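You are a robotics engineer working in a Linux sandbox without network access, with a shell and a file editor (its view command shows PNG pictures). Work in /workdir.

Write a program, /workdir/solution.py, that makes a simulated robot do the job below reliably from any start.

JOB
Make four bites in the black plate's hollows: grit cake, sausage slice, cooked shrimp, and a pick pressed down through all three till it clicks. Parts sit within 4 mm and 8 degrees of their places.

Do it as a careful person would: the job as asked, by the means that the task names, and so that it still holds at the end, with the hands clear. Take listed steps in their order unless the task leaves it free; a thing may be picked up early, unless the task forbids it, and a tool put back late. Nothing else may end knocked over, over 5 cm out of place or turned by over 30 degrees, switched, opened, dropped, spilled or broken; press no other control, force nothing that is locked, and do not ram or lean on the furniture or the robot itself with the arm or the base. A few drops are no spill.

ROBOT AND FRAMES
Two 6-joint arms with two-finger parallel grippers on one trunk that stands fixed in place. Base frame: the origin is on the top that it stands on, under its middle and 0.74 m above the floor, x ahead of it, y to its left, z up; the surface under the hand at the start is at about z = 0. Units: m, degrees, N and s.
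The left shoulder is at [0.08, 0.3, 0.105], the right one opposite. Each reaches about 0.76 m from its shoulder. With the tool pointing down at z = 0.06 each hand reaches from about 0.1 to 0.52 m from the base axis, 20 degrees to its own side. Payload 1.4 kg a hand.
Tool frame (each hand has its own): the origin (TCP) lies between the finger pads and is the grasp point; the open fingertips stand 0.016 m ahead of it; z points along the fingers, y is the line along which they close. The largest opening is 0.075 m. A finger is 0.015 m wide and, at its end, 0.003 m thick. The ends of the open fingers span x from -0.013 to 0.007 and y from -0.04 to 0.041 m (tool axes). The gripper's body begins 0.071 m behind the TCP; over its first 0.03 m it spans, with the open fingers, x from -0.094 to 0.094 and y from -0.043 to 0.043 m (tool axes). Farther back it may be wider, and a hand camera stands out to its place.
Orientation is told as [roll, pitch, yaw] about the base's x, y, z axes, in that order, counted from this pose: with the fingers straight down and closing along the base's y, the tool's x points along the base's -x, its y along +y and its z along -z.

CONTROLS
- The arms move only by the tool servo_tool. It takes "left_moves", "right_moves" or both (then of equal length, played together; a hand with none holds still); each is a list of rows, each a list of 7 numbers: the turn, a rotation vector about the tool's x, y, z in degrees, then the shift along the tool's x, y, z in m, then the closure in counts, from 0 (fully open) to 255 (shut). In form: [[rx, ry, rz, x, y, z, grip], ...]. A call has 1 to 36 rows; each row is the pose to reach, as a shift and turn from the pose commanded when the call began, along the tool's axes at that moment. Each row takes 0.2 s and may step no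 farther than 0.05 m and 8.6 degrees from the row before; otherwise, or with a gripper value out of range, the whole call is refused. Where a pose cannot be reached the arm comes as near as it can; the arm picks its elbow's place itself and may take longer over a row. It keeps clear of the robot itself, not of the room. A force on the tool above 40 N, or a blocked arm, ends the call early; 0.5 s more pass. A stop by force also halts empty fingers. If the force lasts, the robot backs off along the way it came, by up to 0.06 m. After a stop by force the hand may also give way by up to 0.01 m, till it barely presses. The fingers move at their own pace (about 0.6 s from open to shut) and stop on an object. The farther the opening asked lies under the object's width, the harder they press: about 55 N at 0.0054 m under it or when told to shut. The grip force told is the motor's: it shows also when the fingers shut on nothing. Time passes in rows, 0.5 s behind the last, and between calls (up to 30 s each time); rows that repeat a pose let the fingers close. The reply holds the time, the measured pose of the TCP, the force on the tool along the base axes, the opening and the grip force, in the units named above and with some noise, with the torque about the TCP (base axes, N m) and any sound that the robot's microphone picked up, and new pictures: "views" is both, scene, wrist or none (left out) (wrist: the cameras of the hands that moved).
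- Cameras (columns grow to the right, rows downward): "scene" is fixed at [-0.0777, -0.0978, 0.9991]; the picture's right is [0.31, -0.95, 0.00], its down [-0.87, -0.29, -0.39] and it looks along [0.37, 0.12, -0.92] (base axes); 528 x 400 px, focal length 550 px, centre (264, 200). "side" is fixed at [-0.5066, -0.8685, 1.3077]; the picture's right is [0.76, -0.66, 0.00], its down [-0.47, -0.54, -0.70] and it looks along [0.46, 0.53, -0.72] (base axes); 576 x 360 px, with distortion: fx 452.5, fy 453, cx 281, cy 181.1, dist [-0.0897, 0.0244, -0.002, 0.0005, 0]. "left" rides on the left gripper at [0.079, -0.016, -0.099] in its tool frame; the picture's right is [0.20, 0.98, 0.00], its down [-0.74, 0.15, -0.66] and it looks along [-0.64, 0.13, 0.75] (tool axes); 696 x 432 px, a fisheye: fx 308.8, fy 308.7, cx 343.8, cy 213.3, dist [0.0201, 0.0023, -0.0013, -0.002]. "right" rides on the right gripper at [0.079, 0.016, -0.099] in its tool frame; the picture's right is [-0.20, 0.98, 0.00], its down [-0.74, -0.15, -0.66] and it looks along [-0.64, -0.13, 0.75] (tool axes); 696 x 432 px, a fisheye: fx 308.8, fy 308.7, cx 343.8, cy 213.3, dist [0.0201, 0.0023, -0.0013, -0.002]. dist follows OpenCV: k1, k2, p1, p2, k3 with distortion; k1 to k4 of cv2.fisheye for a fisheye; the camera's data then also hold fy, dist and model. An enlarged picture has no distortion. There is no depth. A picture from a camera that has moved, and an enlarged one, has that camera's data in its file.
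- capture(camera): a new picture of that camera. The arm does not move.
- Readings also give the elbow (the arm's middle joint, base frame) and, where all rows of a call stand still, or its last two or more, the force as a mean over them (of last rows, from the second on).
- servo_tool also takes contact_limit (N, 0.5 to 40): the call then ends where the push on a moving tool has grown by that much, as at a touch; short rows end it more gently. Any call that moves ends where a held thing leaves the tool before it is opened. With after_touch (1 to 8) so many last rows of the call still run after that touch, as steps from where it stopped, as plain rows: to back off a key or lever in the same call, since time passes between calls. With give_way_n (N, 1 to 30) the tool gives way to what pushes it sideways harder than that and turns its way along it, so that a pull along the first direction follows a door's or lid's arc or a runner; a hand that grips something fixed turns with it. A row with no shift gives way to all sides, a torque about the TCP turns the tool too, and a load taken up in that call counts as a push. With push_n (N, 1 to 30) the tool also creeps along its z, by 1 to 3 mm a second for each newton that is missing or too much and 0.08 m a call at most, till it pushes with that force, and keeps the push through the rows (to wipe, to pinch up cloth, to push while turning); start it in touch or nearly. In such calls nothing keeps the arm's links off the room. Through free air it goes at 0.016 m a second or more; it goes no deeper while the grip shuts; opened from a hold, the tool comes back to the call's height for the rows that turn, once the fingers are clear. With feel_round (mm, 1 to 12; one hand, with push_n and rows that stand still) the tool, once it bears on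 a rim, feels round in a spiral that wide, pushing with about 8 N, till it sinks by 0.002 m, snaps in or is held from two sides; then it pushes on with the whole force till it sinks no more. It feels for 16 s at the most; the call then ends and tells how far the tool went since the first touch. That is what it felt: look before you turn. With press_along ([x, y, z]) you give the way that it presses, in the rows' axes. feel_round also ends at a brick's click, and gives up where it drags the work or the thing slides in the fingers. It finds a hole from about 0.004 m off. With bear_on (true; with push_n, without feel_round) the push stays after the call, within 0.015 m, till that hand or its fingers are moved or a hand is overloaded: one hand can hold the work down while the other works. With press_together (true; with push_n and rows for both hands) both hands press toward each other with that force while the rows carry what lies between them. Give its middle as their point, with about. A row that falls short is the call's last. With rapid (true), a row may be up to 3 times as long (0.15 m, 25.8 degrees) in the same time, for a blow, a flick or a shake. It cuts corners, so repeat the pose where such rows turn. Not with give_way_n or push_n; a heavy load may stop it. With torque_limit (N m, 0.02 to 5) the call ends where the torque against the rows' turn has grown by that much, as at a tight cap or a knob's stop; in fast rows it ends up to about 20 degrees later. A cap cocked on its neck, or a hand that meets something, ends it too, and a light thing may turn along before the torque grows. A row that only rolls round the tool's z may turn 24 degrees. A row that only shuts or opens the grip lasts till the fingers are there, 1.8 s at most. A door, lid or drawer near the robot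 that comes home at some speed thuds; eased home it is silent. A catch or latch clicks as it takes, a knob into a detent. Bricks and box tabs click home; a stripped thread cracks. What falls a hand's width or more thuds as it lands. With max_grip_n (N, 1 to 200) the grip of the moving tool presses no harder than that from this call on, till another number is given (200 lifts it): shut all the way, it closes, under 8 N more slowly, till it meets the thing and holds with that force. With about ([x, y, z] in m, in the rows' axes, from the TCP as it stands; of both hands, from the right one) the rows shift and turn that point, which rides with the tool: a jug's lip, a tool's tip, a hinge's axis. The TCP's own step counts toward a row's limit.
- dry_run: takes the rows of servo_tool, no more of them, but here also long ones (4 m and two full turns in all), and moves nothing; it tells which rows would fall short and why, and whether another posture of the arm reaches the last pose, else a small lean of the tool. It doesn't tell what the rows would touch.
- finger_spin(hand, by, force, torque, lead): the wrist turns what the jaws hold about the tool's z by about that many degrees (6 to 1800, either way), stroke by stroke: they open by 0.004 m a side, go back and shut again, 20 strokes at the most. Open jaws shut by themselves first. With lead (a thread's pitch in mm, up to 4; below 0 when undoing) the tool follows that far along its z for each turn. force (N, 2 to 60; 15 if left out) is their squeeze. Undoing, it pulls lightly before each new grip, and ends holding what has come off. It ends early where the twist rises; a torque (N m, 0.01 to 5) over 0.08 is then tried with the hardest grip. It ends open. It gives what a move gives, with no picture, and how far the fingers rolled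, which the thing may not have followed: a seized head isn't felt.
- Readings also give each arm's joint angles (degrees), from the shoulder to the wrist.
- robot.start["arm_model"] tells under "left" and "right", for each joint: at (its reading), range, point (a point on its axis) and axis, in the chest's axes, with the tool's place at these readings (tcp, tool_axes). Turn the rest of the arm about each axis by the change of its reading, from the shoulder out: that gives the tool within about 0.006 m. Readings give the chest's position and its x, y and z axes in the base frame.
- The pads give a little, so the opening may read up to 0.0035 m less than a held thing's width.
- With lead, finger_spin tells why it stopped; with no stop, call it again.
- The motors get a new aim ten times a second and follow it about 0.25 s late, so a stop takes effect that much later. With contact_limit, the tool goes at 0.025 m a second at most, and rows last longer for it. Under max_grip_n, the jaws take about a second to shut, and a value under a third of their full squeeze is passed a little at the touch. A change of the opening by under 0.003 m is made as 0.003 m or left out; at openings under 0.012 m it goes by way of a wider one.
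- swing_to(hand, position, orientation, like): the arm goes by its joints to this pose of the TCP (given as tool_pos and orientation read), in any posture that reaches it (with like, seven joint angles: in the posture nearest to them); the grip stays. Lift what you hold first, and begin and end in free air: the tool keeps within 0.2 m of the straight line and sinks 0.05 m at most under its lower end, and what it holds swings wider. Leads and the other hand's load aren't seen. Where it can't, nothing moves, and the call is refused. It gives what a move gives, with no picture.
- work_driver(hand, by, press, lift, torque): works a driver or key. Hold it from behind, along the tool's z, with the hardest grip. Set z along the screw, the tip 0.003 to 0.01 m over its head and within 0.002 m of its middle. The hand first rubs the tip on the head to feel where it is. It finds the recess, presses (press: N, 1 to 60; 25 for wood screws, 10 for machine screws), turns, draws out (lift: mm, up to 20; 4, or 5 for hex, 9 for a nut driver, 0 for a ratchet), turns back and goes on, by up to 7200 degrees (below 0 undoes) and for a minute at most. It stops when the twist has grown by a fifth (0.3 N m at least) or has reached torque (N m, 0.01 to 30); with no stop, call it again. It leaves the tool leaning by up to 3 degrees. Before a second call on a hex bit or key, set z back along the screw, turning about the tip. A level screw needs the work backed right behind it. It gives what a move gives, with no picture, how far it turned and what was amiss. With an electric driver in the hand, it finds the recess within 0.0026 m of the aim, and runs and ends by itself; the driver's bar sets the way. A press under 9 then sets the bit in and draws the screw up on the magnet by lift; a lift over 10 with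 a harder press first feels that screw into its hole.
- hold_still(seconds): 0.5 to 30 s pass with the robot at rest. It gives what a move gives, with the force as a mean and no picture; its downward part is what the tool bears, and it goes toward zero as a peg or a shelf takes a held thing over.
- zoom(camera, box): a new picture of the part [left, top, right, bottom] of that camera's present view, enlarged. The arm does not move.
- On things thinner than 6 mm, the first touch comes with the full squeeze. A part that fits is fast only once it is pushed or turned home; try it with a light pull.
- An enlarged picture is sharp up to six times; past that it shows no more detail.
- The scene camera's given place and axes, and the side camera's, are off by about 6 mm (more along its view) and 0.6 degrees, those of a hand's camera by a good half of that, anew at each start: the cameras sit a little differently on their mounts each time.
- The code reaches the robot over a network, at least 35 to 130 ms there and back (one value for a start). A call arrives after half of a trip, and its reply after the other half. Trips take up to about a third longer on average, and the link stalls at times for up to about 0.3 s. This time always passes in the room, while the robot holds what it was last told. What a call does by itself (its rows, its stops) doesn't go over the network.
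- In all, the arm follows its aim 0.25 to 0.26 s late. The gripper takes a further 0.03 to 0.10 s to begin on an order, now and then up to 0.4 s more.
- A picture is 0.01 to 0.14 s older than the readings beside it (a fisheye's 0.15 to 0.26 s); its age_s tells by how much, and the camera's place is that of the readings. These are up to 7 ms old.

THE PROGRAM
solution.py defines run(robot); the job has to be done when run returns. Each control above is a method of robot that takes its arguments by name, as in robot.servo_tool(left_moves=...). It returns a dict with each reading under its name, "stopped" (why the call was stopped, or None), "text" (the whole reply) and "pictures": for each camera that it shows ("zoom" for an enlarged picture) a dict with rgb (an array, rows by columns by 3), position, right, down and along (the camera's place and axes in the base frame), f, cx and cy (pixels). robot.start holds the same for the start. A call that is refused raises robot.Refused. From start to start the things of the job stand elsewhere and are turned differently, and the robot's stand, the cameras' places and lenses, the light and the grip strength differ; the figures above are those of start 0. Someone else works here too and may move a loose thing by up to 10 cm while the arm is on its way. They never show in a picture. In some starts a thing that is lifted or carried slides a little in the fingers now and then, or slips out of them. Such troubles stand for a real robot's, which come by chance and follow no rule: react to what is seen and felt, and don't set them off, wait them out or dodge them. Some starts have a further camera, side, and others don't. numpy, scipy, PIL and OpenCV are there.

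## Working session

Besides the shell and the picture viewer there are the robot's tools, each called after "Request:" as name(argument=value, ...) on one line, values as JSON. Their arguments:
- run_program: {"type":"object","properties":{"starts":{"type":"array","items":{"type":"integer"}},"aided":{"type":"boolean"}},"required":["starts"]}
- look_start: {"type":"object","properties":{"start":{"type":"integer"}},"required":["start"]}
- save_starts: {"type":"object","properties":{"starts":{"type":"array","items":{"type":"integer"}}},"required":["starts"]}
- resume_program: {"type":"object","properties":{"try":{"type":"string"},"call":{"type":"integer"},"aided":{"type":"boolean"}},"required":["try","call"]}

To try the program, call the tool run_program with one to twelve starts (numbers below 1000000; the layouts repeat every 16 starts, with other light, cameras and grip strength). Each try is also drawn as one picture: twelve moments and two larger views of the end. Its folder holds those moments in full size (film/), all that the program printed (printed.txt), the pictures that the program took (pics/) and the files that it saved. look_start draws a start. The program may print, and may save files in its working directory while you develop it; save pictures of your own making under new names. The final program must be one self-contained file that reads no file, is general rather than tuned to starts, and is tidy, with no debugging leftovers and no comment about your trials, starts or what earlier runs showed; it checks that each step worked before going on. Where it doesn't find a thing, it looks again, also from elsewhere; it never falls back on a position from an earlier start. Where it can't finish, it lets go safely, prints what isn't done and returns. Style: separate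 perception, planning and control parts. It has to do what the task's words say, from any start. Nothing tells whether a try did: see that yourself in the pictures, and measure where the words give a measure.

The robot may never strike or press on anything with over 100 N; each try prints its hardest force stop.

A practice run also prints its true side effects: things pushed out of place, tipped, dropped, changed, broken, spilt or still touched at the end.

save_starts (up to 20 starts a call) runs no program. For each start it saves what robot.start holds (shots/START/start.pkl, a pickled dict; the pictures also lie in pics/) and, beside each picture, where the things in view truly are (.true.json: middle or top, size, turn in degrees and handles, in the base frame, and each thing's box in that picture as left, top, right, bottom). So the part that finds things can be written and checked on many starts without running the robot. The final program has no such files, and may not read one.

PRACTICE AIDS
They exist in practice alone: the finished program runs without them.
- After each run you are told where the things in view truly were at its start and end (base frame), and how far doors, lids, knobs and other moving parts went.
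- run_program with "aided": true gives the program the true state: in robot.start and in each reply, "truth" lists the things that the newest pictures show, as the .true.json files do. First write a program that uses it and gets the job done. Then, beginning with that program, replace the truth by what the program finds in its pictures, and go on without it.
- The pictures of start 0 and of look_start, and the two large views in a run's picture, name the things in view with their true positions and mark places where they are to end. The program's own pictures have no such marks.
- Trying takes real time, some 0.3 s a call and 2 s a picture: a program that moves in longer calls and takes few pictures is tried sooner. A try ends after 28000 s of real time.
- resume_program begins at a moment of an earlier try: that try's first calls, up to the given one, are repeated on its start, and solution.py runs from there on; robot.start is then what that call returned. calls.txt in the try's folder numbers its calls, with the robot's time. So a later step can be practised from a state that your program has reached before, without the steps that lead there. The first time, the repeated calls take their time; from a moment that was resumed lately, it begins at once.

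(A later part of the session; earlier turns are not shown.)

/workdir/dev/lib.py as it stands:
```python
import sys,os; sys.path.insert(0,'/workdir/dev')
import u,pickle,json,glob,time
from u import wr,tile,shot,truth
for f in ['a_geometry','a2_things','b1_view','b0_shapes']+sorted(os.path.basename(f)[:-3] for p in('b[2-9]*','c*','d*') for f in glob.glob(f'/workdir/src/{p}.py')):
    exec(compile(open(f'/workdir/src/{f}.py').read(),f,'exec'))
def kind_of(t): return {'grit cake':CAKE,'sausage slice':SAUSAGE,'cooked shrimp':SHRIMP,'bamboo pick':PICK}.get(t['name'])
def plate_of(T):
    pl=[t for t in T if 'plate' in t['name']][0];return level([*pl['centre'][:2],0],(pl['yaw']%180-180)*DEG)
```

```bash
cd /workdir && for s in 4 20 36; do echo "== $s"; grep -A9 "MOVE shrimp" runs/048_start$s/trace.txt | grep -v "aim-read\|angles\|plate d\|^--" | cut -c1-170; done | head -130
```

```text
== 4
189 302 MOVE shrimp right [0.447 -0.325 0.004] -> 0 cost 0.9 lean 0
193 308   measure shri [0.446 -0.326 0.004] d [-0.2 -0.8 -0.2 -0.1] sup 0.79 cand 0.90 vs true [0.6 0.3 0.0] tilt 0 yaw 1
193 308 LEFT LOOSE shrimp 0 [266.9 153.9 4.0] -192.4
196 313   settle [-0.1 0.1 -1.3 0.0 0.1 -0.2] calls 2
197 315   settle [0.5 0.1 0.2 0.0 0.1 0.1] calls 1
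199 319   shut 0.0394 2.9 N
201 321   held shri d(tool) [-0.6 -1.0 0.4 -0.1 0.4 -0.5] sup 0.75 tilt 0.7 grip 3.4 vs true [-0.2 0.8 -0.6] tilt 0 yaw 0
204 329   held shri d(tool) [0.4 0.1 -0.5 -0.0 -0.3 0.1] sup 0.75 tilt 0.8 grip 3.1 vs true [-0.3 -1.7 0.9] tilt 1 yaw 1
204 329   measure saus [0.298 -0.055 0.027] d [0.4 0.1 -0.0 0.0] sup 0.80 cand 0.00 vs true [-0.2 -0.9 -0.0] tilt 0
333 544 MOVE shrimp right [0.452 -0.247 0.004] -> 3 cost 0.1 lean -7
337 552   measure shri [0.453 -0.247 0.004] d [0.4 -0.4 -0.1 -0.3] sup 0.80 cand 0.90 vs true [-0.1 -0.4 -0.4] tilt 0 yaw 1
337 552 LEFT LOOSE shrimp 3 [-45.8 158.8 3.6] -267.2
339 554   settle [0.4 -1.1 -0.6 -0.2 0.0 -0.3] calls 1
341 558   settle [-0.4 0.3 -0.4 0.1 0.3 -0.1] calls 2
343 563   shut 0.0388 3.3 N
345 565   held shri d(tool) [0.1 0.2 -0.2 0.1 0.5 0.4] sup 0.77 tilt 0.8 grip 3.7 vs true [0.2 -1.6 -0.6] tilt 1 yaw 0
348 570   held shri d(tool) [0.3 -0.1 -0.3 -0.1 0.2 -0.4] sup 0.68 tilt 0.2 grip 3.7 vs true [-0.6 0.0 0.6] tilt 0 yaw 0
348 570   measure saus [0.293 -0.289 0.027] d [0.1 0.0 -0.0 -0.0] sup 0.90 cand 0.00 vs true [-0.6 0.2 -0.0] tilt 0
354 579 MOVE shrimp right [0.459 -0.169 0.004] -> 1 cost 0.2 lean -7
358 584   measure shri [0.460 -0.170 0.004] d [1.5 -0.6 -0.4 0.5] sup 0.83 cand 0.88 vs true [-2.2 -0.6 -0.5] tilt 0 yaw 1
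358 584 LEFT LOOSE shrimp 1 [31.9 164.3 3.5] -21.7
360 587   settle [0.1 -0.5 -1.2 0.1 0.2 0.1] calls 1
362 591   settle [0.2 0.1 0.6 0.2 0.1 0.2] calls 2
364 595   shut 0.0401 1.4 N
367 600   shut 0.0388 3.6 N
369 602   held shri d(tool) [0.6 0.1 -1.0 -0.0 0.7 0.8] sup 0.66 tilt 0.7 grip 16.8 vs true [-0.7 -0.8 1.4] tilt 1 yaw 1
372 606   held shri d(tool) [0.3 0.0 -0.0 0.1 -0.6 -0.5] sup 0.64 tilt 0.4 grip 5.7 vs true [-0.2 -2.4 1.9] tilt 2 yaw 1
379 617 MOVE shrimp right [0.465 -0.092 0.004] -> 2 cost 1.5 lean 0
383 624   measure shri [0.466 -0.093 0.004] d [1.2 -0.6 0.1 -0.1] sup 0.80 cand 0.88 vs true [-1.2 0.2 0.2] tilt 0 yaw 1
383 624 LEFT LOOSE shrimp 2 [-123.2 168.8 4.2] -111.9
385 626   settle [0.1 0.6 0.3 -0.1 -0.0 -0.0] calls 1
386 628   settle [-0.0 0.5 0.5 -0.1 0.0 0.1] calls 1
388 633   shut 0.0388 2.4 N
390 635   held shri d(tool) [0.4 -0.0 0.0 0.1 0.3 1.0] sup 0.80 tilt 0.3 grip 2.1 vs true [-1.7 -0.8 0.5] tilt 0 yaw -0
393 640   held shri d(tool) [0.6 0.1 -0.7 -0.1 0.4 0.7] sup 0.71 tilt 0.6 grip 2.7 vs true [-1.0 -1.4 0.8] tilt 0 yaw -1
393 640   measure saus [0.296 -0.212 0.027] d [0.0 0.0 -0.0 0.0] sup 0.91 cand 0.00 vs true [-0.1 0.4 -0.0] tilt 0
== 20
217 343 MOVE shrimp right [0.425 -0.305 0.004] -> 0 cost 0.9 lean 0
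221 349   measure shri [0.425 -0.305 0.004] d [0.1 -0.2 -0.4 -0.1] sup 0.77 cand 0.89 vs true [0.6 0.5 0.0] tilt 0 yaw 0
221 349 LEFT LOOSE shrimp 0 [266.9 153.1 4.0] -192.5
224 354   settle [-1.0 -0.2 -0.1 0.2 -0.1 -0.1] calls 2
228 362   settle [0.3 0.6 0.1 -0.0 0.2 0.0] calls 4
230 366   shut 0.0398 1.9 N
233 370   shut 0.0391 2.8 N
235 372   held shri d(tool) [-0.3 -1.0 0.4 -0.0 0.3 -0.3] sup 0.73 tilt 1.0 grip 3.3 vs true [-0.1 0.1 -0.2] tilt 1 yaw -0
238 380   held shri d(tool) [0.4 0.1 -0.4 -0.0 -0.2 -0.8] sup 0.76 tilt 0.6 grip 2.9 vs true [-0.2 -1.2 0.9] tilt 1 yaw 1
371 597 MOVE shrimp right [0.431 -0.227 0.004] -> 3 cost 0.1 lean -7
375 605   measure shri [0.432 -0.227 0.003] d [0.3 0.4 -0.7 -0.6] sup 0.82 cand 0.90 vs true [-0.8 0.4 -0.4] tilt 0 yaw 1
375 605 LEFT LOOSE shrimp 3 [-46.6 158.6 3.6] -267.4
377 607   settle [-0.0 -0.4 1.7 -0.1 -0.2 0.1] calls 1
378 609   settle [-0.0 -0.6 -0.9 -0.0 -0.1 0.0] calls 1
380 613   shut 0.0394 2.4 N
383 618   shut 0.0340 3.5 N
385 620   held shri d(tool) [0.3 0.0 -0.1 -0.0 0.4 -0.3] sup 0.74 tilt 0.6 grip 5.0 vs true [-0.7 0.4 -0.2] tilt 0 yaw 1
388 625   held shri d(tool) [0.4 -0.1 -0.3 -0.1 0.4 -0.2] sup 0.63 tilt 0.6 grip 4.6 vs true [-0.5 0.5 0.8] tilt 0 yaw 1
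394 634 MOVE shrimp right [0.438 -0.149 0.004] -> 1 cost 0.2 lean -7
398 639   measure shri [0.439 -0.149 0.003] d [1.2 -0.3 -0.7 0.4] sup 0.80 cand 0.89 vs true [-1.6 0.8 1.0] tilt 0 yaw 1
398 639 LEFT LOOSE shrimp 1 [32.6 164.7 5.0] -21.9
401 643   settle [0.8 -0.6 -0.7 0.1 0.1 0.1] calls 2
402 645   settle [-0.6 -0.4 -0.0 -0.1 -0.0 -0.0] calls 1
404 649   shut 0.0394 2.1 N
406 651   held shri d(tool) [0.3 0.1 -0.2 0.0 0.8 0.4] sup 0.73 tilt 1.2 grip 1.8 vs true [-1.2 0.3 1.4] tilt 1 yaw 1
409 654   held shri d(tool) [0.2 -0.0 -0.2 0.0 0.1 -0.4] sup 0.60 tilt 0.5 grip 2.5 vs true [-1.0 -0.4 2.2] tilt 0 yaw 0
409 654   measure saus [0.277 -0.115 0.027] d [-0.1 -0.1 -0.0 -0.0] sup 0.89 cand 0.00 vs true [-0.3 -0.1 -0.0] tilt 0
415 663 MOVE shrimp right [0.444 -0.072 0.004] -> 2 cost 1.6 lean 0
419 669   measure shri [0.445 -0.072 0.004] d [0.9 -0.4 -0.4 0.3] sup 0.80 cand 0.88 vs true [-0.9 0.9 -0.2] tilt 0 yaw 1
419 669 LEFT LOOSE shrimp 2 [-122.8 168.5 3.8] -112.0
424 678   settle [-1.8 -0.3 -1.8 -0.1 0.3 -0.0] calls 4
425 680   settle [0.4 0.0 -0.6 0.1 -0.1 -0.1] calls 1
427 684   shut 0.0388 2.3 N
429 685   held shri d(tool) [0.3 -0.1 -0.1 0.1 0.4 0.5] sup 0.79 tilt 0.7 grip 2.7 vs true [-1.2 -0.5 0.3] tilt 1 yaw 1
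432 691   held shri d(tool) [0.7 0.3 -0.8 -0.1 0.3 1.1] sup 0.65 tilt 0.9 grip 3.2 vs true [-0.5 -1.1 1.0] tilt 1 yaw -0
432 691   measure saus [0.273 -0.192 0.027] d [-0.0 0.2 -0.0 -0.0] sup 0.91 cand 0.00 vs true [-0.2 0.5 -0.0] tilt 0
== 36
452 534 MOVE shrimp right [0.454 -0.312 0.004] -> 0 cost 1.1 lean 0
459 551   measure shri [0.453 -0.312 0.004] d [-0.9 0.4 -0.3 0.5] sup 0.81 cand 0.85 vs true [1.7 0.6 -0.1] tilt 0 yaw 0
459 551 LEFT LOOSE shrimp 0 [272.7 156.9 3.9] -190.7
463 558   settle [-0.8 -1.1 0.0 -0.9 0.2 0.6] calls 3
465 562   settle [0.3 -0.2 0.0 -0.6 -0.1 0.1] calls 2
467 566   shut 0.0394 2.6 N
469 568   held shri d(tool) [-0.7 -0.8 0.4 -0.2 0.2 0.2] sup 0.75 tilt 0.6 grip 3.1 vs true [1.3 0.9 -0.3] tilt 0 yaw -0
472 575   held shri d(tool) [0.8 -0.1 0.5 0.2 -0.1 -2.1] sup 0.74 tilt 1.7 grip 2.7 vs true [-0.3 0.5 2.0] tilt 4 yaw 1
472 575   measure saus [0.311 -0.030 0.027] d [0.1 0.3 -0.0 0.0] sup 0.82 cand 0.00 vs true [0.3 0.8 -0.0] tilt 0
623 849 MOVE shrimp right [0.460 -0.234 0.004] -> 2 cost 0.8 lean -7
627 855   measure shri [0.460 -0.234 0.004] d [-0.6 0.3 -0.2 0.6] sup 0.83 cand 0.90 vs true [2.8 -1.3 0.4] tilt 0 yaw -0
627 855 LEFT LOOSE shrimp 2 [39.6 157.9 4.4] -266.1
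629 858   settle [1.5 -0.3 -1.8 -0.6 -0.2 0.1] calls 1
631 862   settle [0.4 0.1 -0.0 -0.3 0.0 -0.1] calls 2
633 867   shut 0.0354 4.8 N
635 869   held shri d(tool) [0.3 0.1 -0.2 -0.1 0.5 -0.5] sup 0.71 tilt 0.6 grip 4.6 vs true [3.2 -1.5 1.0] tilt 1 yaw 0
638 874   held shri d(tool) [0.4 -0.0 -0.3 0.1 0.3 0.1] sup 0.73 tilt 0.1 grip 5.0 vs true [0.8 -1.4 0.7] tilt 1 yaw 0
638 874   measure saus [0.304 -0.188 0.027] d [-0.4 0.1 -0.0 0.0] sup 0.86 cand 0.00 vs true [0.5 -0.2 -0.0] tilt 0
647 889 MOVE shrimp right [0.467 -0.156 0.004] -> 1 cost 1.2 lean -15
651 894   measure shri [0.467 -0.157 0.004] d [0.1 -0.7 -0.5 0.1] sup 0.82 cand 0.91 vs true [-0.1 -0.4 -0.5] tilt 0 yaw 0
651 894 LEFT LOOSE shrimp 1 [38.4 161.8 3.5] -20.7
653 897   settle [-0.3 -0.6 -1.6 -0.3 -0.1 0.1] calls 1
658 907   settle [-0.0 -0.7 -0.6 -0.2 -0.1 -0.2] calls 5
660 911   shut 0.0397 1.9 N
663 916   shut 0.0362 6.0 N
665 919   held shri d(tool) [-0.1 -0.2 -0.1 -0.1 1.1 -0.6] sup 0.74 tilt 0.4 grip 5.9 vs true [1.7 0.1 0.3] tilt 1 yaw -0
668 922   held shri d(tool) [0.2 0.1 0.1 0.2 -0.4 0.1] sup 0.74 tilt 0.5 grip 5.5 vs true [-0.2 -0.8 -0.5] tilt 1 yaw 0
679 946 MOVE shrimp right [0.474 -0.078 0.004] -> 3 cost 2.2 lean 0
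683 952   measure shri [0.474 -0.079 0.005] d [-0.1 -0.3 0.4 -0.5] sup 0.80 cand 0.89 vs true [0.0 1.4 0.4] tilt 0 yaw 0
683 952 LEFT LOOSE shrimp 3 [-195.6 164.5 4.4] -110.7
686 957   settle [0.6 -0.8 -1.1 -0.3 -0.4 -0.4] calls 2
693 971   settle [0.0 1.5 -1.2 -0.3 -0.1 -0.0] calls 7
```

```bash
cd /workdir && grep -n "MOVE\|SETBACK\|NOWAY\|BARRED" runs/048_start12/trace.txt | cut -c1-150 | sed -n 1,70p; awk '/MOVE sausage slice right \[0.52/{c++} c==1' runs/048_start12/trace.txt | head -40 | cut -c1-190
```

```text
21:71 97 MOVE grit cake left [0.362 0.346 -0.000] -> 1 cost 0.1 lean -7
35:92 131 MOVE grit cake left [0.384 0.479 0.000] -> 0 cost 0.1 lean -7
42:106 153 SETBACK the left arm stopped: stopped in row 1 (left hand): the held thing left the tool; the commanded pose is now the measured one
62:127 160 MOVE grit cake left [0.381 0.478 0.000] -> 0 cost 0.2 lean -7
76:151 206 MOVE grit cake left [0.187 0.283 -0.000] -> 3 cost 0.4 lean 0
90:174 247 MOVE grit cake left [0.585 0.361 -0.000] -> 2 cost 1.8 lean -35
93:178 255 MOVE grit cake left [0.596 0.361 0.005] -> 2 cost 2.2 lean -40
109:209 305 MOVE sausage slice left [0.510 0.366 -0.000] -> 0 cost 0.2 lean -7
124:232 346 MOVE shrimp left [0.427 0.072 0.004] -> 0 cost 0.2 lean -7
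139:255 383 MOVE pick left [0.302 -0.185 0.005] -> 0 cost 0.8 lean -29
157:289 443 MOVE sausage slice left [0.267 0.461 -0.000] -> 3 cost 0.1 lean -7
181:318 494 MOVE sausage slice right [0.161 -0.155 0.000] -> 2 cost 0.0 lean -7
220:363 579 MOVE sausage slice right [0.206 0.020 0.027] -> 2 cost 0.0 lean -7
260:405 650 MOVE sausage slice right [0.516 -0.183 -0.000] -> 1 cost 1.3 lean -22
281:424 685 SETBACK the fingers did not get round a sausage slice
296:439 694 MOVE sausage slice right [0.515 -0.181 -0.000] -> 1 cost 1.9 lean -29
317:457 734 SETBACK the fingers did not get round a sausage slice
332:472 742 MOVE sausage slice right [0.513 -0.179 -0.000] -> 1 cost 3.2 lean -15
336:479 761 SETBACK the fingers did not get round a sausage slice
351:494 770 MOVE sausage slice right [0.514 -0.179 -0.000] -> 1 cost 3.8 lean 20
363:505 796 SETBACK the fingers did not get round a sausage slice
378:520 805 MOVE sausage slice right [0.514 -0.179 -0.000] -> 1 cost 4.3 lean -35
382:525 819 SETBACK the fingers did not get round a sausage slice
397:540 827 MOVE sausage slice right [0.514 -0.179 -0.000] -> 1 cost 5.5 lean -22
401:545 842 SETBACK the fingers did not get round a sausage slice
416:560 850 MOVE sausage slice right [0.514 -0.179 -0.000] -> 1 cost 6.4 lean -15
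428:571 877 SETBACK the fingers did not get round a sausage slice
```

```bash
cd /workdir && sed -n '157,283p;296,300p;316,317p;332,336p;351,354p;362,363p;378,382p;397,401p' runs/048_start12/trace.txt | cut -c1-175 | grep -v "plate d"
```

```text
289 443 MOVE sausage slice left [0.267 0.461 -0.000] -> 3 cost 0.1 lean -7
293 451   measure saus [0.269 0.461 0.001] d [1.9 -0.0 0.8 0.0] sup 0.89 cand 0.92 vs true [-2.6 -0.7 1.0] tilt 0
293 451 LEFT LOOSE sausage slice 3 [-422.7 284.2 1.0] 
295 454   settle [0.3 -1.6 -1.3 -0.4 0.4 -0.1] calls 1
297 458   settle [-0.2 -0.6 -0.3 -0.2 0.1 0.0] calls 2
299 462   shut 0.0400 2.8 N
301 464   held saus d(tool) [0.2 0.3 0.4 -0.0 0.0 0.0] sup 0.89 tilt 0.2 grip 2.4 vs true [-3.9 -0.5 1.0] tilt 0
304 469   held saus d(tool) [0.1 0.0 0.1 0.0 0.0 -0.0] sup 0.89 tilt 0.2 grip 2.3 vs true [-1.5 -0.8 -1.9] tilt 1
304 469   measure grit [0.250 -0.048 0.006] d [-0.1 0.2 0.1 0.0] sup 0.91 cand 0.00 vs true [-0.9 0.6 0.1] tilt 0
311 484   settle [0.3 0.1 0.6 0.0 -0.2 0.1] calls 7
311 484      angles [-62 30 66 71 -4 -9]
311 484      aim-read [-0.38 1.04 -0.70 0.28 0.64 -0.73] goal-read [0.06 0.57 -0.18 0.08 -0.07 -0.29] way [-1 1 -1 1 1 -1] F [-0.9 4.5 -1.7]
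311 484      aim-read [-0.54 1.06 -0.66 0.13 0.83 -0.68] goal-read [-0.12 0.41 -0.17 0.01 0.11 -0.21] way [-1 1 -1 1 1 -1] F [-1.4 4.7 -0.1]
311 484      aim-read [-0.57 0.70 -0.27 0.15 0.75 -0.22] goal-read [-0.12 -0.08 0.21 0.10 0.02 0.28] way [-1 1 -1 1 1 -1] F [-3.0 7.2 -0.7]
311 484      aim-read [-0.54 1.05 -0.69 0.17 0.74 -0.45] goal-read [-0.04 0.27 -0.28 0.05 0.03 0.01] way [-1 1 -1 1 1 -1] F [-1.5 4.9 -0.6]
311 484      aim-read [-0.63 0.67 -0.32 0.20 0.94 -0.47] goal-read [-0.12 -0.16 0.12 0.15 0.24 -0.01] way [-1 1 -1 1 1 -1] F [-1.5 2.9 -0.1]
311 484      aim-read [-0.35 0.44 -0.14 0.03 0.76 -0.28] goal-read [0.18 -0.33 0.26 -0.10 0.04 0.20] way [-1 1 -1 1 1 -1] F [-2.2 4.5 -2.1]
311 484      aim-read [-0.50 0.60 -0.38 0.17 0.98 -0.33] goal-read [-0.05 -0.10 0.02 -0.01 0.24 0.12] way [-1 1 -1 1 1 -1] F [-2.8 5.6 -0.7]
313 488   settle [0.0 0.6 -1.7 0.1 0.1 0.1] calls 2
314 490   settle [-0.3 -0.6 -0.1 0.1 0.1 -0.1] calls 1
318 494   measure saus [0.250 -0.047 0.026] d [-0.4 0.8 -0.0 -0.0] sup 0.90 cand 0.00 vs true [-0.5 0.5 -0.0] tilt 0
318 494 PLACED sausage slice 3 [-1.3 -0.2 27.0] 
318 494 MOVE sausage slice right [0.161 -0.155 0.000] -> 2 cost 0.0 lean -7
325 512   measure saus [0.162 -0.155 -0.001] d [1.3 0.2 -0.7 -0.0] sup 0.90 cand 0.92 vs true [-0.5 2.5 0.4] tilt 0
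325 512 LEFT LOOSE sausage slice 2 [120.7 -131.8 0.4] 
333 526   settle [3.1 -1.8 -0.1 0.5 0.2 -0.5] calls 7
333 526      angles [50 -12 124 62 -2 -20]
333 526      aim-read [-2.20 1.16 0.96 -1.35 0.66 0.87] goal-read [-1.80 0.59 0.40 -0.77 0.11 1.29] way [-1 1 1 -1 1 -1] F [-1.2 1.5 1.3]
333 526      aim-read [-2.02 0.78 1.29 -1.34 0.51 0.57] goal-read [-1.19 -0.03 0.60 -0.53 0.32 0.88] way [-1 1 1 -1 1 -1] F [-1.3 0.0 2.4]
333 526      aim-read [-2.20 1.15 1.12 -1.44 0.55 1.06] goal-read [-1.32 0.23 0.29 -0.56 0.55 1.31] way [-1 1 1 -1 1 -1] F [-0.5 0.1 1.6]
333 526      aim-read [-2.18 0.72 1.00 -1.25 0.48 0.95] goal-read [-1.30 -0.33 0.11 -0.23 0.48 1.11] way [-1 1 1 -1 1 -1] F [-0.2 1.8 1.6]
333 526      aim-read [-2.16 1.14 1.15 -1.37 0.45 0.79] goal-read [-1.28 0.13 0.29 -0.33 0.45 0.87] way [-1 1 1 -1 1 -1] F [-1.0 1.1 2.6]
333 526      aim-read [-2.09 0.87 1.25 -1.41 0.42 0.69] goal-read [-1.21 -0.22 0.32 -0.31 0.42 0.72] way [-1 1 1 -1 1 -1] F [-0.3 0.7 2.5]
333 526      aim-read [-2.30 1.03 1.09 -1.42 0.53 0.83] goal-read [-1.42 -0.09 0.11 -0.28 0.53 0.83] way [-1 1 1 -1 1 -1] F [0.0 0.3 2.8]
340 541   settle [1.3 -2.2 -1.1 0.3 0.3 -0.2] calls 7
340 541      angles [50 -11 125 61 -2 -20]
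340 541      aim-read [-2.39 0.98 1.03 -1.28 0.57 0.91] goal-read [-1.51 -0.15 0.07 -0.09 0.57 0.91] way [-1 1 1 -1 1 -1] F [-0.8 0.0 1.6]
340 541      aim-read [-2.37 0.98 1.15 -1.47 0.68 1.10] goal-read [-1.49 -0.12 0.20 -0.28 0.68 1.10] way [-1 1 1 -1 1 -1] F [-0.6 -0.5 2.8]
340 541      aim-read [-2.26 1.01 1.10 -1.34 0.69 0.78] goal-read [-1.38 -0.12 0.13 -0.11 0.69 0.78] way [-1 1 1 -1 1 -1] F [-1.1 0.6 1.4]
340 541      aim-read [-2.52 0.95 1.15 -1.33 0.72 1.14] goal-read [-1.64 -0.17 0.18 -0.11 0.72 1.14] way [-1 1 1 -1 1 -1] F [0.2 2.5 2.3]
340 541      aim-read [-2.20 1.33 0.83 -1.11 0.59 1.01] goal-read [-1.32 0.22 -0.16 0.09 0.59 1.01] way [-1 1 1 -1 1 -1] F [-1.7 0.8 2.4]
340 541      aim-read [-2.32 1.11 0.92 -1.30 0.59 1.14] goal-read [-1.44 -0.01 -0.06 -0.10 0.59 1.14] way [-1 1 1 -1 1 -1] F [-1.3 0.1 3.1]
340 541      aim-read [-1.91 1.00 1.31 -1.52 0.50 0.82] goal-read [-1.03 -0.10 0.37 -0.30 0.50 0.82] way [-1 1 1 -1 1 -1] F [-1.2 0.2 2.2]
342 545   shut 0.0400 5.2 N
344 547   held saus d(tool) [0.1 0.0 0.1 0.0 -0.0 -0.0] sup 0.87 tilt 0.5 grip 5.6 vs true [-0.7 2.2 0.0] tilt 1
347 550   held saus d(tool) [-0.0 0.1 -0.1 -0.0 -0.0 0.0] sup 0.81 tilt 0.6 grip 5.4 vs true [-1.6 2.0 0.7] tilt 1
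347 550   measure grit [0.209 0.019 0.007] d [0.8 -0.6 0.0 -0.0] sup 0.89 cand 0.00 vs true [0.2 0.3 -0.1] tilt 0
354 565   settle [1.7 -1.9 -1.5 0.4 0.8 -0.3] calls 7
354 565      angles [63 23 78 73 -0 -2]
354 565      aim-read [-1.63 1.15 1.06 -1.05 0.70 0.44] goal-read [-0.75 -0.01 0.04 0.20 0.70 0.44] way [-1 1 1 -1 1 -1] F [-0.3 1.0 2.0]
354 565      aim-read [-1.65 0.97 0.78 -0.92 0.78 0.36] goal-read [-0.77 -0.16 -0.28 0.27 0.78 0.36] way [-1 1 1 -1 1 -1] F [-0.4 -1.4 0.1]
354 565      aim-read [-1.68 0.74 1.48 -1.52 0.78 0.39] goal-read [-0.80 -0.27 0.48 -0.38 0.78 0.39] way [-1 1 1 -1 1 -1] F [1.6 3.9 2.1]
354 565      aim-read [-1.46 0.88 1.38 -1.41 0.48 0.37] goal-read [-0.58 -0.14 0.35 -0.27 0.48 0.37] way [-1 1 1 -1 1 -1] F [-2.8 -1.8 0.7]
354 565      aim-read [-1.71 0.98 1.17 -1.24 0.69 0.42] goal-read [-0.83 -0.06 0.10 -0.10 0.69 0.42] way [-1 1 1 -1 1 -1] F [-0.9 -1.4 1.0]
354 565      aim-read [-1.61 1.03 1.38 -1.30 0.78 0.22] goal-read [-0.73 -0.02 0.31 -0.16 0.78 0.22] way [-1 1 1 -1 1 -1] F [-0.1 1.3 1.6]
354 565      aim-read [-1.66 1.00 1.65 -1.52 0.90 0.37] goal-read [-0.78 -0.11 0.52 -0.38 0.89 0.37] way [-1 1 1 -1 1 -1] F [-0.8 0.3 1.4]
359 575   settle [2.0 -1.4 -0.7 0.4 0.7 -0.6] calls 5
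363 579   measure saus [0.206 0.020 0.027] d [-2.8 0.6 -0.0 0.0] sup 0.87 cand 0.00 vs true [-0.0 -0.6 -0.0] tilt 0
363 579 LEFT LOOSE sausage slice 2 [-2.4 -2.2 26.8] 
363 579 MOVE sausage slice right [0.206 0.020 0.027] -> 2 cost 0.0 lean -7
367 584   measure saus [0.205 0.021 0.027] d [-0.1 0.1 -0.0 0.0] sup 0.86 cand 0.00 vs true [-0.2 -0.5 -0.2] tilt 0
367 584 LEFT LOOSE sausage slice 2 [-2.5 -2.2 26.8] 
375 598   settle [2.2 -1.5 -0.1 0.5 0.8 -0.3] calls 7
375 598      angles [64 23 79 72 -0 -3]
375 598      aim-read [-1.76 1.07 1.27 -1.13 0.78 0.20] goal-read [-0.88 -0.17 0.09 0.14 0.77 0.22] way [-1 1 1 -1 1 -1] F [-0.7 -0.3 2.8]
375 598      aim-read [-1.70 1.16 1.47 -1.48 0.67 0.25] goal-read [-0.82 -0.01 0.26 -0.28 0.67 0.26] way [-1 1 1 -1 1 -1] F [-0.7 0.8 2.2]
375 598      aim-read [-1.65 1.15 1.52 -1.47 0.86 0.21] goal-read [-0.77 -0.08 0.29 -0.24 0.86 0.22] way [-1 1 1 -1 1 -1] F [-0.7 -0.5 2.0]
375 598      aim-read [-1.58 1.04 1.60 -1.52 0.57 0.14] goal-read [-0.70 -0.21 0.37 -0.29 0.55 0.14] way [-1 1 1 -1 1 -1] F [-0.4 0.3 1.5]
375 598      aim-read [-1.57 0.88 1.61 -1.47 0.64 0.03] goal-read [-0.69 -0.37 0.38 -0.24 0.64 0.03] way [-1 1 1 -1 1 -1] F [-0.3 -1.0 1.8]
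375 598      aim-read [-1.62 0.89 1.41 -1.29 0.56 0.26] goal-read [-0.74 -0.31 0.18 -0.09 0.56 0.28] way [-1 1 1 -1 1 -1] F [0.1 1.6 2.5]
375 598      aim-read [-1.74 0.99 1.43 -1.28 0.98 0.40] goal-read [-0.86 -0.12 0.21 -0.13 0.98 0.41] way [-1 1 1 -1 1 -1] F [-1.2 0.3 2.6]
382 612   settle [2.6 -2.3 0.4 0.4 0.4 -0.4] calls 7
382 612      angles [64 24 79 71 0 -2]
382 612      aim-read [-1.59 1.13 1.35 -1.31 0.67 0.15] goal-read [-0.71 0.02 0.12 -0.17 0.66 0.15] way [-1 1 1 -1 1 -1] F [-0.2 0.1 0.8]
382 612      aim-read [-1.60 1.10 1.55 -1.38 0.87 0.16] goal-read [-0.72 -0.05 0.32 -0.21 0.86 0.17] way [-1 1 1 -1 1 -1] F [-0.4 -0.9 2.1]
382 612      aim-read [-1.54 1.19 1.43 -1.38 0.67 -0.01] goal-read [-0.66 -0.02 0.20 -0.21 0.64 0.01] way [-1 1 1 -1 1 -1] F [0.1 0.2 1.1]
382 612      aim-read [-1.60 1.04 1.57 -1.56 0.99 0.13] goal-read [-0.72 -0.21 0.34 -0.37 0.95 0.17] way [-1 1 1 -1 1 -1] F [-0.1 -0.2 1.0]
382 612      aim-read [-1.63 1.03 1.40 -1.39 0.84 0.25] goal-read [-0.75 -0.22 0.17 -0.18 0.76 0.30] way [-1 1 1 -1 1 -1] F [0.8 0.0 3.0]
382 612      aim-read [-1.65 1.38 0.93 -1.01 0.75 0.28] goal-read [-0.77 0.16 -0.29 0.19 0.68 0.31] way [-1 1 1 -1 1 -1] F [-2.5 -3.9 1.7]
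382 612      aim-read [-1.66 0.87 1.58 -1.40 0.63 0.31] goal-read [-0.78 -0.34 0.39 -0.18 0.57 0.33] way [-1 1 1 -1 1 -1] F [0.7 2.5 2.2]
384 616   shut 0.0399 4.6 N
386 618   held saus d(tool) [-0.1 0.1 -0.5 0.0 -0.0 -0.0] sup 0.85 tilt 0.1 grip 5.8 vs true [0.0 -0.7 0.1] tilt 0
389 620   held saus d(tool) [-0.0 0.0 0.2 -0.0 0.0 0.0] sup 0.87 tilt 1.0 grip 5.5 vs true [0.9 0.7 0.2] tilt 1
389 620   measure grit [0.209 0.019 0.007] d [0.4 -0.5 0.1 -0.0] sup 0.92 cand 0.00 vs true [0.3 0.2 -0.1] tilt 0
396 635   settle [1.8 0.3 -0.6 0.7 0.6 -0.3] calls 7
396 635      angles [63 23 78 73 -1 -2]
396 635      aim-read [-1.77 1.02 1.57 -1.40 0.82 0.03] goal-read [-0.89 -0.14 0.35 -0.23 0.81 0.03] way [-1 1 1 -1 1 -1] F [-0.5 -1.0 2.4]
396 635      aim-read [-1.63 1.05 1.30 -1.31 0.53 0.17] goal-read [-0.75 -0.14 0.07 -0.15 0.52 0.19] way [-1 1 1 -1 1 -1] F [3.0 3.8 1.7]
396 635      aim-read [-1.60 1.14 1.27 -1.24 0.90 -0.05] goal-read [-0.72 -0.02 0.06 -0.06 0.90 -0.04] way [-1 1 1 -1 1 -1] F [-0.6 -0.5 1.3]
396 635      aim-read [-1.54 1.07 1.18 -1.18 0.78 0.35] goal-read [-0.66 -0.10 -0.02 0.00 0.74 0.40] way [-1 1 1 -1 1 -1] F [-0.3 1.0 2.4]
396 635      aim-read [-1.52 1.13 1.01 -0.92 0.69 0.34] goal-read [-0.64 0.00 -0.17 0.25 0.65 0.38] way [-1 1 1 -1 1 -1] F [-0.9 0.0 1.6]
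396 635      aim-read [-1.51 0.81 1.79 -1.49 0.78 0.36] goal-read [-0.63 -0.28 0.61 -0.35 0.74 0.37] way [-1 1 1 -1 1 -1] F [0.1 -0.9 2.6]
396 635      aim-read [-1.56 1.03 1.45 -1.58 0.97 0.32] goal-read [-0.68 -0.07 0.22 -0.48 0.93 0.32] way [-1 1 1 -1 1 -1] F [-0.1 -1.2 0.7]
401 645   settle [1.3 -1.2 0.6 0.3 0.5 -0.4] calls 5
405 650   measure saus [0.208 0.020 0.027] d [-1.4 0.7 -0.0 -0.0] sup 0.90 cand 0.00 vs true [0.3 -0.2 -0.0] tilt 0
405 650 PLACED sausage slice 2 [-1.5 -0.9 26.8] 
405 650 MOVE sausage slice right [0.516 -0.183 -0.000] -> 1 cost 1.3 lean -22
409 656   measure saus [0.518 -0.183 -0.000] d [1.1 0.1 -0.1 -0.0] sup 0.89 cand 0.85 vs true [-0.8 2.0 -0.2] tilt 0
409 656 LEFT LOOSE sausage slice 1 [413.4 153.2 -0.2] 
417 671   settle [1.8 -3.5 0.2 0.1 0.3 -0.2] calls 7
417 671      angles [13 39 62 59 8 21]
417 671      aim-read [-1.42 1.88 -0.14 -0.87 0.26 0.23] goal-read [-0.54 0.78 -1.36 0.30 0.17 0.24] way [-1 1 1 -1 1 -1] F [-1.2 0.1 1.9]
417 671      aim-read [-1.53 1.70 0.13 -0.80 0.32 0.12] goal-read [-0.65 0.48 -0.88 0.48 0.29 0.12] way [-1 1 1 -1 1 -1] F [-0.5 0.1 2.5]
417 671      aim-read [-1.47 2.10 -0.54 -0.21 0.67 0.39] goal-read [-0.59 0.84 -1.47 1.06 0.67 0.39] way [-1 1 1 -1 1 -1] F [0.1 -0.2 1.5]
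417 671      aim-read [-1.36 1.63 0.06 -0.73 0.20 0.25] goal-read [-0.48 0.38 -0.78 0.55 0.20 0.25] way [-1 1 1 -1 1 -1] F [-3.3 -1.1 0.9]
417 671      aim-read [-1.51 1.80 -0.25 -0.40 0.27 0.15] goal-read [-0.63 0.55 -1.03 0.87 0.27 0.15] way [-1 1 1 -1 1 -1] F [-0.5 -0.1 2.2]
417 671      aim-read [-1.44 1.50 -0.13 -0.45 0.36 0.43] goal-read [-0.56 0.24 -0.86 0.83 0.36 0.43] way [-1 1 1 -1 1 -1] F [-0.5 -0.4 0.8]
417 671      aim-read [-1.40 1.63 -0.17 -0.59 0.24 0.21] goal-read [-0.52 0.45 -0.85 0.67 0.24 0.21] way [-1 1 1 -1 1 -1] F [1.4 0.8 1.5]
424 685   settle [1.7 -4.2 -1.4 0.3 0.4 -0.3] calls 7
424 685      angles [13 39 63 58 8 21]
424 685      aim-read [-1.56 1.76 0.30 -0.87 0.59 0.13] goal-read [-0.68 0.56 -0.34 0.40 0.59 0.13] way [-1 1 1 -1 1 -1] F [-1.0 0.9 2.8]
424 685      aim-read [-1.45 1.75 -0.16 -0.56 0.48 0.37] goal-read [-0.57 0.50 -0.84 0.71 0.48 0.37] way [-1 1 1 -1 1 -1] F [-6.4 -1.8 0.0]
424 685      aim-read [-1.66 1.69 0.35 -0.62 0.46 0.25] goal-read [-0.78 0.43 -0.30 0.66 0.46 0.25] way [-1 1 1 -1 1 -1] F [-0.2 1.2 1.9]
424 685      aim-read [-1.60 1.59 0.15 -0.46 0.52 0.34] goal-read [-0.72 0.34 -0.59 0.75 0.52 0.34] way [-1 1 1 -1 1 -1] F [0.2 0.7 2.9]
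424 685      aim-read [-1.51 1.49 0.38 -0.94 0.31 0.20] goal-read [-0.63 0.23 -0.38 0.24 0.31 0.20] way [-1 1 1 -1 1 -1] F [-0.8 -0.7 0.7]
424 685      aim-read [-1.43 1.97 -0.42 -0.36 0.31 0.26] goal-read [-0.55 0.72 -1.15 0.85 0.31 0.26] way [-1 1 1 -1 1 -1] F [-0.6 0.3 1.8]
424 685      aim-read [-1.55 1.81 0.01 -0.82 0.44 0.27] goal-read [-0.67 0.55 -0.65 0.46 0.44 0.27] way [-1 1 1 -1 1 -1] F [-2.5 0.9 1.3]
424 685 SETBACK the fingers did not get round a sausage slice
429 694   measure pick [0.348 -0.184 0.005] d [0.6 0.1 0.0 -0.0] sup 0.88 cand 1.00 vs true [1.8 -0.4 0.0] tilt 4
430 694   measure saus [0.515 -0.181 -0.000] d [2.0 -1.1 -0.2 0.0] sup 0.84 cand 1.00 vs true [-1.7 1.0 -0.2] tilt 0
439 694 MOVE sausage slice right [0.515 -0.181 -0.000] -> 1 cost 1.9 lean -29
442 705   measure saus [0.516 -0.181 -0.001] d [1.6 0.5 -0.4 -0.0] sup 0.89 cand 0.84 vs true [-1.3 2.7 -0.6] tilt 0
442 705 LEFT LOOSE sausage slice 1 [410.1 153.2 -0.6] 
450 720   settle [0.8 -3.4 -1.4 0.1 0.6 -0.2] calls 7
450 720      angles [13 32 75 45 8 15]
457 734      aim-read [-1.54 1.75 0.35 -1.16 0.36 0.34] goal-read [-0.66 0.50 -0.25 0.12 0.36 0.34] way [-1 1 1 -1 1 -1] F [-0.6 0.9 1.9]
457 734 SETBACK the fingers did not get round a sausage slice
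472 742 MOVE sausage slice right [0.513 -0.179 -0.000] -> 1 cost 3.2 lean -15
475 755   measure saus [0.515 -0.179 -0.000] d [1.7 0.2 -0.1 0.0] sup 0.90 cand 0.84 vs true [-0.6 3.1 -0.3] tilt 0
475 755 LEFT LOOSE sausage slice 1 [408.0 153.0 -0.3] 
479 761   settle [1.0 -6.6 -5.3 -0.6 0.5 -0.7] calls 3
479 761 SETBACK the fingers did not get round a sausage slice
494 770 MOVE sausage slice right [0.514 -0.179 -0.000] -> 1 cost 3.8 lean 20
497 782   measure saus [0.515 -0.181 -0.001] d [1.2 -1.3 -0.5 -0.0] sup 0.82 cand 0.84 vs true [0.5 1.2 -0.7] tilt 0
497 782 LEFT LOOSE sausage slice 1 [409.6 152.0 -0.7] 
505 796   settle [2.4 -4.4 2.6 0.3 0.2 -0.6] calls 7
505 796      aim-read [-1.52 1.64 -1.20 -0.02 0.27 -0.12] goal-read [-0.64 0.55 -1.49 1.20 0.27 0.07] way [-1 1 1 -1 1 -1] F [-5.9 0.2 -0.8]
505 796 SETBACK the fingers did not get round a sausage slice
520 805 MOVE sausage slice right [0.514 -0.179 -0.000] -> 1 cost 4.3 lean -35
523 817   measure saus [0.515 -0.180 -0.000] d [1.7 -0.7 -0.1 0.0] sup 0.81 cand 0.84 vs true [0.2 2.0 -0.3] tilt 0
523 817 LEFT LOOSE sausage slice 1 [409.4 152.8 -0.3] 
525 819   settle [0.9 -4.5 -5.0 0.3 0.8 0.1] calls 1
525 819 SETBACK the fingers did not get round a sausage slice
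540 827 MOVE sausage slice right [0.514 -0.179 -0.000] -> 1 cost 5.5 lean -22
543 839   measure saus [0.515 -0.179 -0.000] d [1.3 0.4 0.1 -0.0] sup 0.87 cand 0.85 vs true [-0.9 2.2 -0.1] tilt 0
543 839 LEFT LOOSE sausage slice 1 [408.2 153.0 -0.1] 
545 842   settle [-0.0 -4.2 -6.2 0.3 1.0 0.2] calls 1
545 842 SETBACK the fingers did not get round a sausage slice
```

```bash
cd /workdir && for s in 11 27; do echo == $s; awk '/MOVE sausage slice right \[0.1[0-4]/{c++} c>=1' runs/048_start$s/trace.txt | grep -v "aim-read\|plate d\|LEFT LOOSE\|measure\|bites\|survey" | cut -c1-170 | head -48; done; cat runs/048_start11/printed.txt | cut -c1-330 | head -12
```

```text
== 11
317 486 MOVE sausage slice right [0.143 -0.394 -0.000] -> 3 cost 2.4 lean 10
324 498   BARRED right 0 of 6 [-63 -19 123 86 5 -25] 0.058
324 498 NOWAY the right arm would meet the robot's body
324 498 MOVE sausage slice right [0.143 -0.393 -0.000] -> 3 cost 3.8 lean 0
328 501   BARRED right 0 of 6 [-58 -29 126 84 0 -31] 0.058
328 501 NOWAY the right arm would meet the robot's body
328 501 MOVE sausage slice right [0.143 -0.395 -0.001] -> 3 cost 4.8 lean 20
332 504   BARRED right 0 of 6 [-65 -8 119 89 7 -18] 0.058
332 504 NOWAY the right arm would meet the robot's body
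332 504 MOVE sausage slice right [0.143 -0.394 -0.001] -> 3 cost 6.2 lean 10
333 504   BARRED right 34 of 36 [-73 -16 121 85 5 -30] 0.058
334 504   BARRED right 35 of 36 [-73 -16 121 85 5 -30] 0.058
335 504   BARRED right 35 of 36 [-73 -16 121 85 5 -30] 0.058
336 504   BARRED right 35 of 36 [-73 -16 121 85 5 -30] 0.058
337 504   BARRED right 35 of 36 [-73 -16 121 85 5 -30] 0.058
338 504   BARRED right 34 of 36 [-73 -16 121 85 5 -30] 0.058
339 504   BARRED right 35 of 36 [-73 -16 121 85 5 -30] 0.058
340 504   BARRED right 35 of 36 [-73 -16 121 85 5 -30] 0.058
341 504   BARRED right 35 of 36 [-73 -16 121 85 5 -30] 0.058
342 504   BARRED right 35 of 36 [-73 -16 121 85 5 -30] 0.058
343 504   BARRED right 35 of 36 [-73 -16 121 85 5 -30] 0.058
344 504   BARRED right 35 of 36 [-73 -16 121 85 5 -30] 0.058
345 504   BARRED right 35 of 36 [-73 -16 121 85 5 -30] 0.058
345 504 NOWAY the right arm has no free way
345 504 MOVE sausage slice right [0.143 -0.394 -0.001] -> 3 cost 6.9 lean 28
349 509   BARRED right 0 of 6 [-61 2 115 92 7 -11] 0.058
349 509 NOWAY the right arm would meet the robot's body
349 509 MOVE sausage slice right [0.143 -0.394 -0.001] -> 3 cost 8.8 lean 10
353 512   BARRED right 0 of 6 [-60 -18 122 86 4 -19] 0.058
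353 512 NOWAY the right arm would meet the robot's body
353 512 MOVE sausage slice right [0.143 -0.394 -0.001] -> 3 cost 9.8 lean 0
357 514   BARRED right 0 of 6 [-57 -29 126 84 0 -27] 0.058
357 514 NOWAY the right arm would meet the robot's body
357 514 MOVE sausage slice right [0.143 -0.395 -0.001] -> 3 cost 10.3 lean 35
361 518   BARRED right 0 of 6 [-62 9 112 95 8 -9] 0.058
361 518 NOWAY the right arm would meet the robot's body
361 518 MOVE sausage slice right [0.143 -0.393 -0.001] -> 3 cost 11.0 lean 20
365 521   BARRED right 0 of 6 [-60 -6 118 89 5 -13] 0.058
365 521 NOWAY the right arm would meet the robot's body
365 521 MOVE sausage slice right [0.143 -0.394 -0.001] -> 3 cost 12.5 lean 20
369 524   BARRED right 0 of 6 [-70 -10 120 89 9 -23] 0.058
369 524 NOWAY the right arm would meet the robot's body
369 524 MOVE sausage slice right [0.143 -0.394 -0.001] -> 3 cost 13.1 lean 0
370 524   BARRED right 28 of 36 [-64 -22 123 84 1 -29] 0.058
371 524   BARRED right 35 of 36 [-62 -26 125 83 -0 -32] 0.058
372 524   BARRED right 35 of 36 [-62 -26 125 83 -0 -32] 0.058
373 524   BARRED right 34 of 36 [-62 -26 124 83 0 -31] 0.058
374 524   BARRED right 35 of 36 [-62 -26 125 83 -0 -32] 0.058
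== 27
268 429 MOVE sausage slice right [0.136 -0.398 -0.000] -> 3 cost 0.7 lean 10
273 437   BARRED right 0 of 6 [-63 -19 123 86 5 -25] 0.058
273 437 NOWAY the right arm would meet the robot's body
273 437 MOVE sausage slice left [0.261 0.181 -0.000] -> 1 cost 0.1 lean -15
281 451   settle [0.4 -0.2 0.0 -0.1 -0.5 0.1] calls 1
282 453   settle [0.3 -0.2 -0.5 0.2 -0.0 -0.0] calls 1
284 459   shut 0.0394 5.6 N
286 461   held saus d(tool) [0.1 0.1 0.2 -0.0 0.0 0.0] sup 0.87 tilt 0.2 grip 5.2 vs true [-0.7 -2.4 -1.0] tilt 1
289 467   held saus d(tool) [0.0 0.1 -0.2 -0.0 -0.0 0.0] sup 0.85 tilt 0.3 grip 5.7 vs true [-0.1 -0.9 -0.6] tilt 0
290 469   settle [-0.0 -0.2 -0.2 0.1 -0.4 0.0] calls 1
292 474   settle [-0.6 -0.4 -1.0 0.0 -0.1 0.0] calls 2
296 479 PLACED sausage slice 1 [-0.1 -0.3 27.0] 
296 479 MOVE sausage slice right [0.137 -0.397 -0.001] -> 3 cost 1.9 lean 0
299 486   BARRED right 35 of 36 [-60 -26 124 82 -0 -28] 0.058
300 486   BARRED right 35 of 36 [-60 -26 124 82 -0 -28] 0.058
301 486   BARRED right 35 of 36 [-60 -26 124 82 -0 -28] 0.058
302 486   BARRED right 34 of 36 [-60 -26 124 83 -0 -28] 0.058
303 486   BARRED right 35 of 36 [-60 -26 124 82 -0 -28] 0.058
304 486   BARRED right 35 of 36 [-60 -26 124 82 -0 -28] 0.058
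308 491   BARRED right 0 of 6 [-58 -29 126 84 -0 -30] 0.058
308 491 NOWAY the right arm would meet the robot's body
308 491 MOVE sausage slice right [0.136 -0.398 -0.000] -> 3 cost 3.2 lean 28
312 495   BARRED right 0 of 6 [-64 1 115 92 8 -13] 0.058
312 495 NOWAY the right arm would meet the robot's body
312 495 MOVE sausage slice right [0.137 -0.397 -0.001] -> 3 cost 4.0 lean 20
316 497   BARRED right 0 of 6 [-65 -8 119 89 7 -18] 0.058
316 497 NOWAY the right arm would meet the robot's body
316 497 MOVE sausage slice right [0.136 -0.397 -0.001] -> 3 cost 4.7 lean 10
320 500   BARRED right 0 of 6 [-69 -22 125 86 6 -34] 0.058
320 500 NOWAY the right arm would meet the robot's body
320 500 MOVE sausage slice right [0.136 -0.397 -0.001] -> 3 cost 7.3 lean 10
324 503   BARRED right 0 of 6 [-59 -18 122 86 4 -19] 0.058
324 503 NOWAY the right arm would meet the robot's body
324 503 MOVE sausage slice right [0.136 -0.397 -0.001] -> 3 cost 7.7 lean 35
328 507   BARRED right 3 of 6 [-62 16 116 84 7 -9] 0.058
328 507 NOWAY the right arm would meet the robot's body
328 507 MOVE sausage slice right [0.137 -0.397 -0.001] -> 3 cost 8.3 lean 0
332 511   BARRED right 0 of 6 [-56 -28 126 84 -0 -27] 0.058
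332 511 NOWAY the right arm would meet the robot's body
332 511 MOVE sausage slice right [0.137 -0.398 -0.001] -> 3 cost 9.4 lean 20
336 514   BARRED right 3 of 6 [-60 -1 124 77 5 -13] 0.058
336 514 NOWAY the right arm would meet the robot's body
336 514 MOVE sausage slice right [0.136 -0.397 -0.001] -> 3 cost 10.5 lean 20
340 517   BARRED right 0 of 6 [-69 -10 120 89 9 -23] 0.058
340 517 NOWAY the right arm would meet the robot's body
340 517 MOVE sausage slice right [0.136 -0.397 -0.001] -> 3 cost 11.3 lean 0
344 520   BARRED right 0 of 6 [-59 -30 126 84 -0 -34] 0.058
344 520 NOWAY the right arm would meet the robot's body
  !! 267 406.1 servo_tool ['heard: snap'] None
  !! 443 556.7 servo_tool ["right hand out of reach, approached as far as the arm can: row 20 (row 20: the arm would meet the robot's body; short by 0.008 m and 1.0 degrees)"] None
Setback: the right arm stopped: out of reach.
Setback: a sausage slice lies out of reach.
Setback: a sausage slice lies out of reach.
Setback: a sausage slice lies out of reach.
Setback: a sausage slice lies out of reach.
Setback: a sausage slice lies out of reach.
Setback: a sausage slice lies out of reach.
Bite 1: done.
Bite 2: not done, it lacks: shrimp, pick.
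Bite 3: not done, it lacks: shrimp, pick.
```

```bash
cd /workdir && cat tmp/near8.py tmp/plan8.py; ls runs/048_start11 runs/048_start11/film
```

```text
import sys; sys.path.insert(0,"/workdir/tmp")
from plan8 import *
arms,W=world(11)
p=min([p for p in W.loose if p.kind is SAUSAGE],key=lambda p:np.linalg.norm(origin(p.pose)[:2]-[0.132,-0.38]));print(origin(p.pose))
K=arms[0].kinematics;sp=W.space(K,p);print(K.base,apply(K.stand,K.base))
L=[l for l in pickle.load(open(f'runs/041_start11/log.pkl','rb')) if l['tag']=='near'][0]['out'];print(apply(L[0][8],K.base),L[0][9]/DEG)
for i in (0,1,2):
  for j in range(50,62):
    tl=p.pose@grips(SAUSAGE)[i,j];Q=K.solve(np.array([tl,hover(tl,SAUSAGE)]));r=sp.rate(Q,0.0578)[0]
    ce,ra,wa,_=sp.balls(Q[:1],0.0578,());dd=np.array([(prism_distance([pr],ce)-ra)[0]/wa for pr in sp.prisms]);k=np.unravel_index(dd.argmin(),dd.shape)
    print(round(LEANS[i]/DEG),round(SPINS[j]/DEG),(Q/DEG).round().tolist(),r.round(2),(K.margin(Q)/DEG).round(),'ball',k[1],origin(sp.prisms[k[0]].pose).round(3),sp.prisms[k[0]].half.round(3))
import sys; sys.path.insert(0,"/workdir/tmp")
from plan2 import *
import lib
def setup(s,xy,kind):
    arms,W=world(s)
    P=[p for p in W.loose if p.kind is PICK]
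    if len(P)==3:
        d=origin(P[2].pose)-origin(P[1].pose);W.loose.append(Part(PICK,shifted(P[2].pose,d)));W.stands.append(post(level((origin(P[2].pose)+d)*[1,1,0]),*STANDS[PICK]))
    p=min([p for p in W.loose if p.kind is kind],key=lambda p:np.linalg.norm(origin(p.pose)[:2]-xy));p.pose=level([*xy,0]);return arms,W,p
if __name__=='__main__':
  arms,W,p=setup(4,[0.615,-0.477],SAUSAGE);K=arms[0].kinematics;sp=W.space(K,p)
  S=np.arange(-10,75,5)
  for play in (0.018,0.012):
    print('play',play,'       ',' '.join('%7d'%s for s in S))
    for cant in(0,-4,-7):
      for lean in(30,34,38,42,46):
        lib.LEANS,lib.CANTS,lib.SPINS=np.array([lean*DEG]),np.array([cant*DEG]),S*DEG;grips.cache_clear();tl=p.pose@grips(SAUSAGE)[0]
        Q,Q2=K.solve(tl),K.solve(hover(tl,SAUSAGE));r,r2=sp.rate(Q,0.039+play)[0],sp.rate(Q2,0.039+play)[0]
        print('cant %2d lean %2d'%(cant,lean),' '.join('%3.0f/%-3s'%(a*10,'%.0f'%(b*10) if q[2]>13.3*DEG else 'x') if a>-1 else '   -   ' for a,b,q in zip(r,r2,Q2)))
runs/048_start11:
calls.txt
clutter25.png
clutter469.png
clutter737.png
clutter886.png
clutter908.png
clutter930.png
clutter953.png
clutter975.png
film
film.png
log.pkl
pics
printed.txt
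solution.py
trace.txt

runs/048_start11/film:
00_0s.png
01_32s.png
02_81s.png
03_111s.png
04_178s.png
05_253s.png
06_399s.png
07_548s.png
08_656s.png
09_753s.png
10_848s.png
11_871s.png
```

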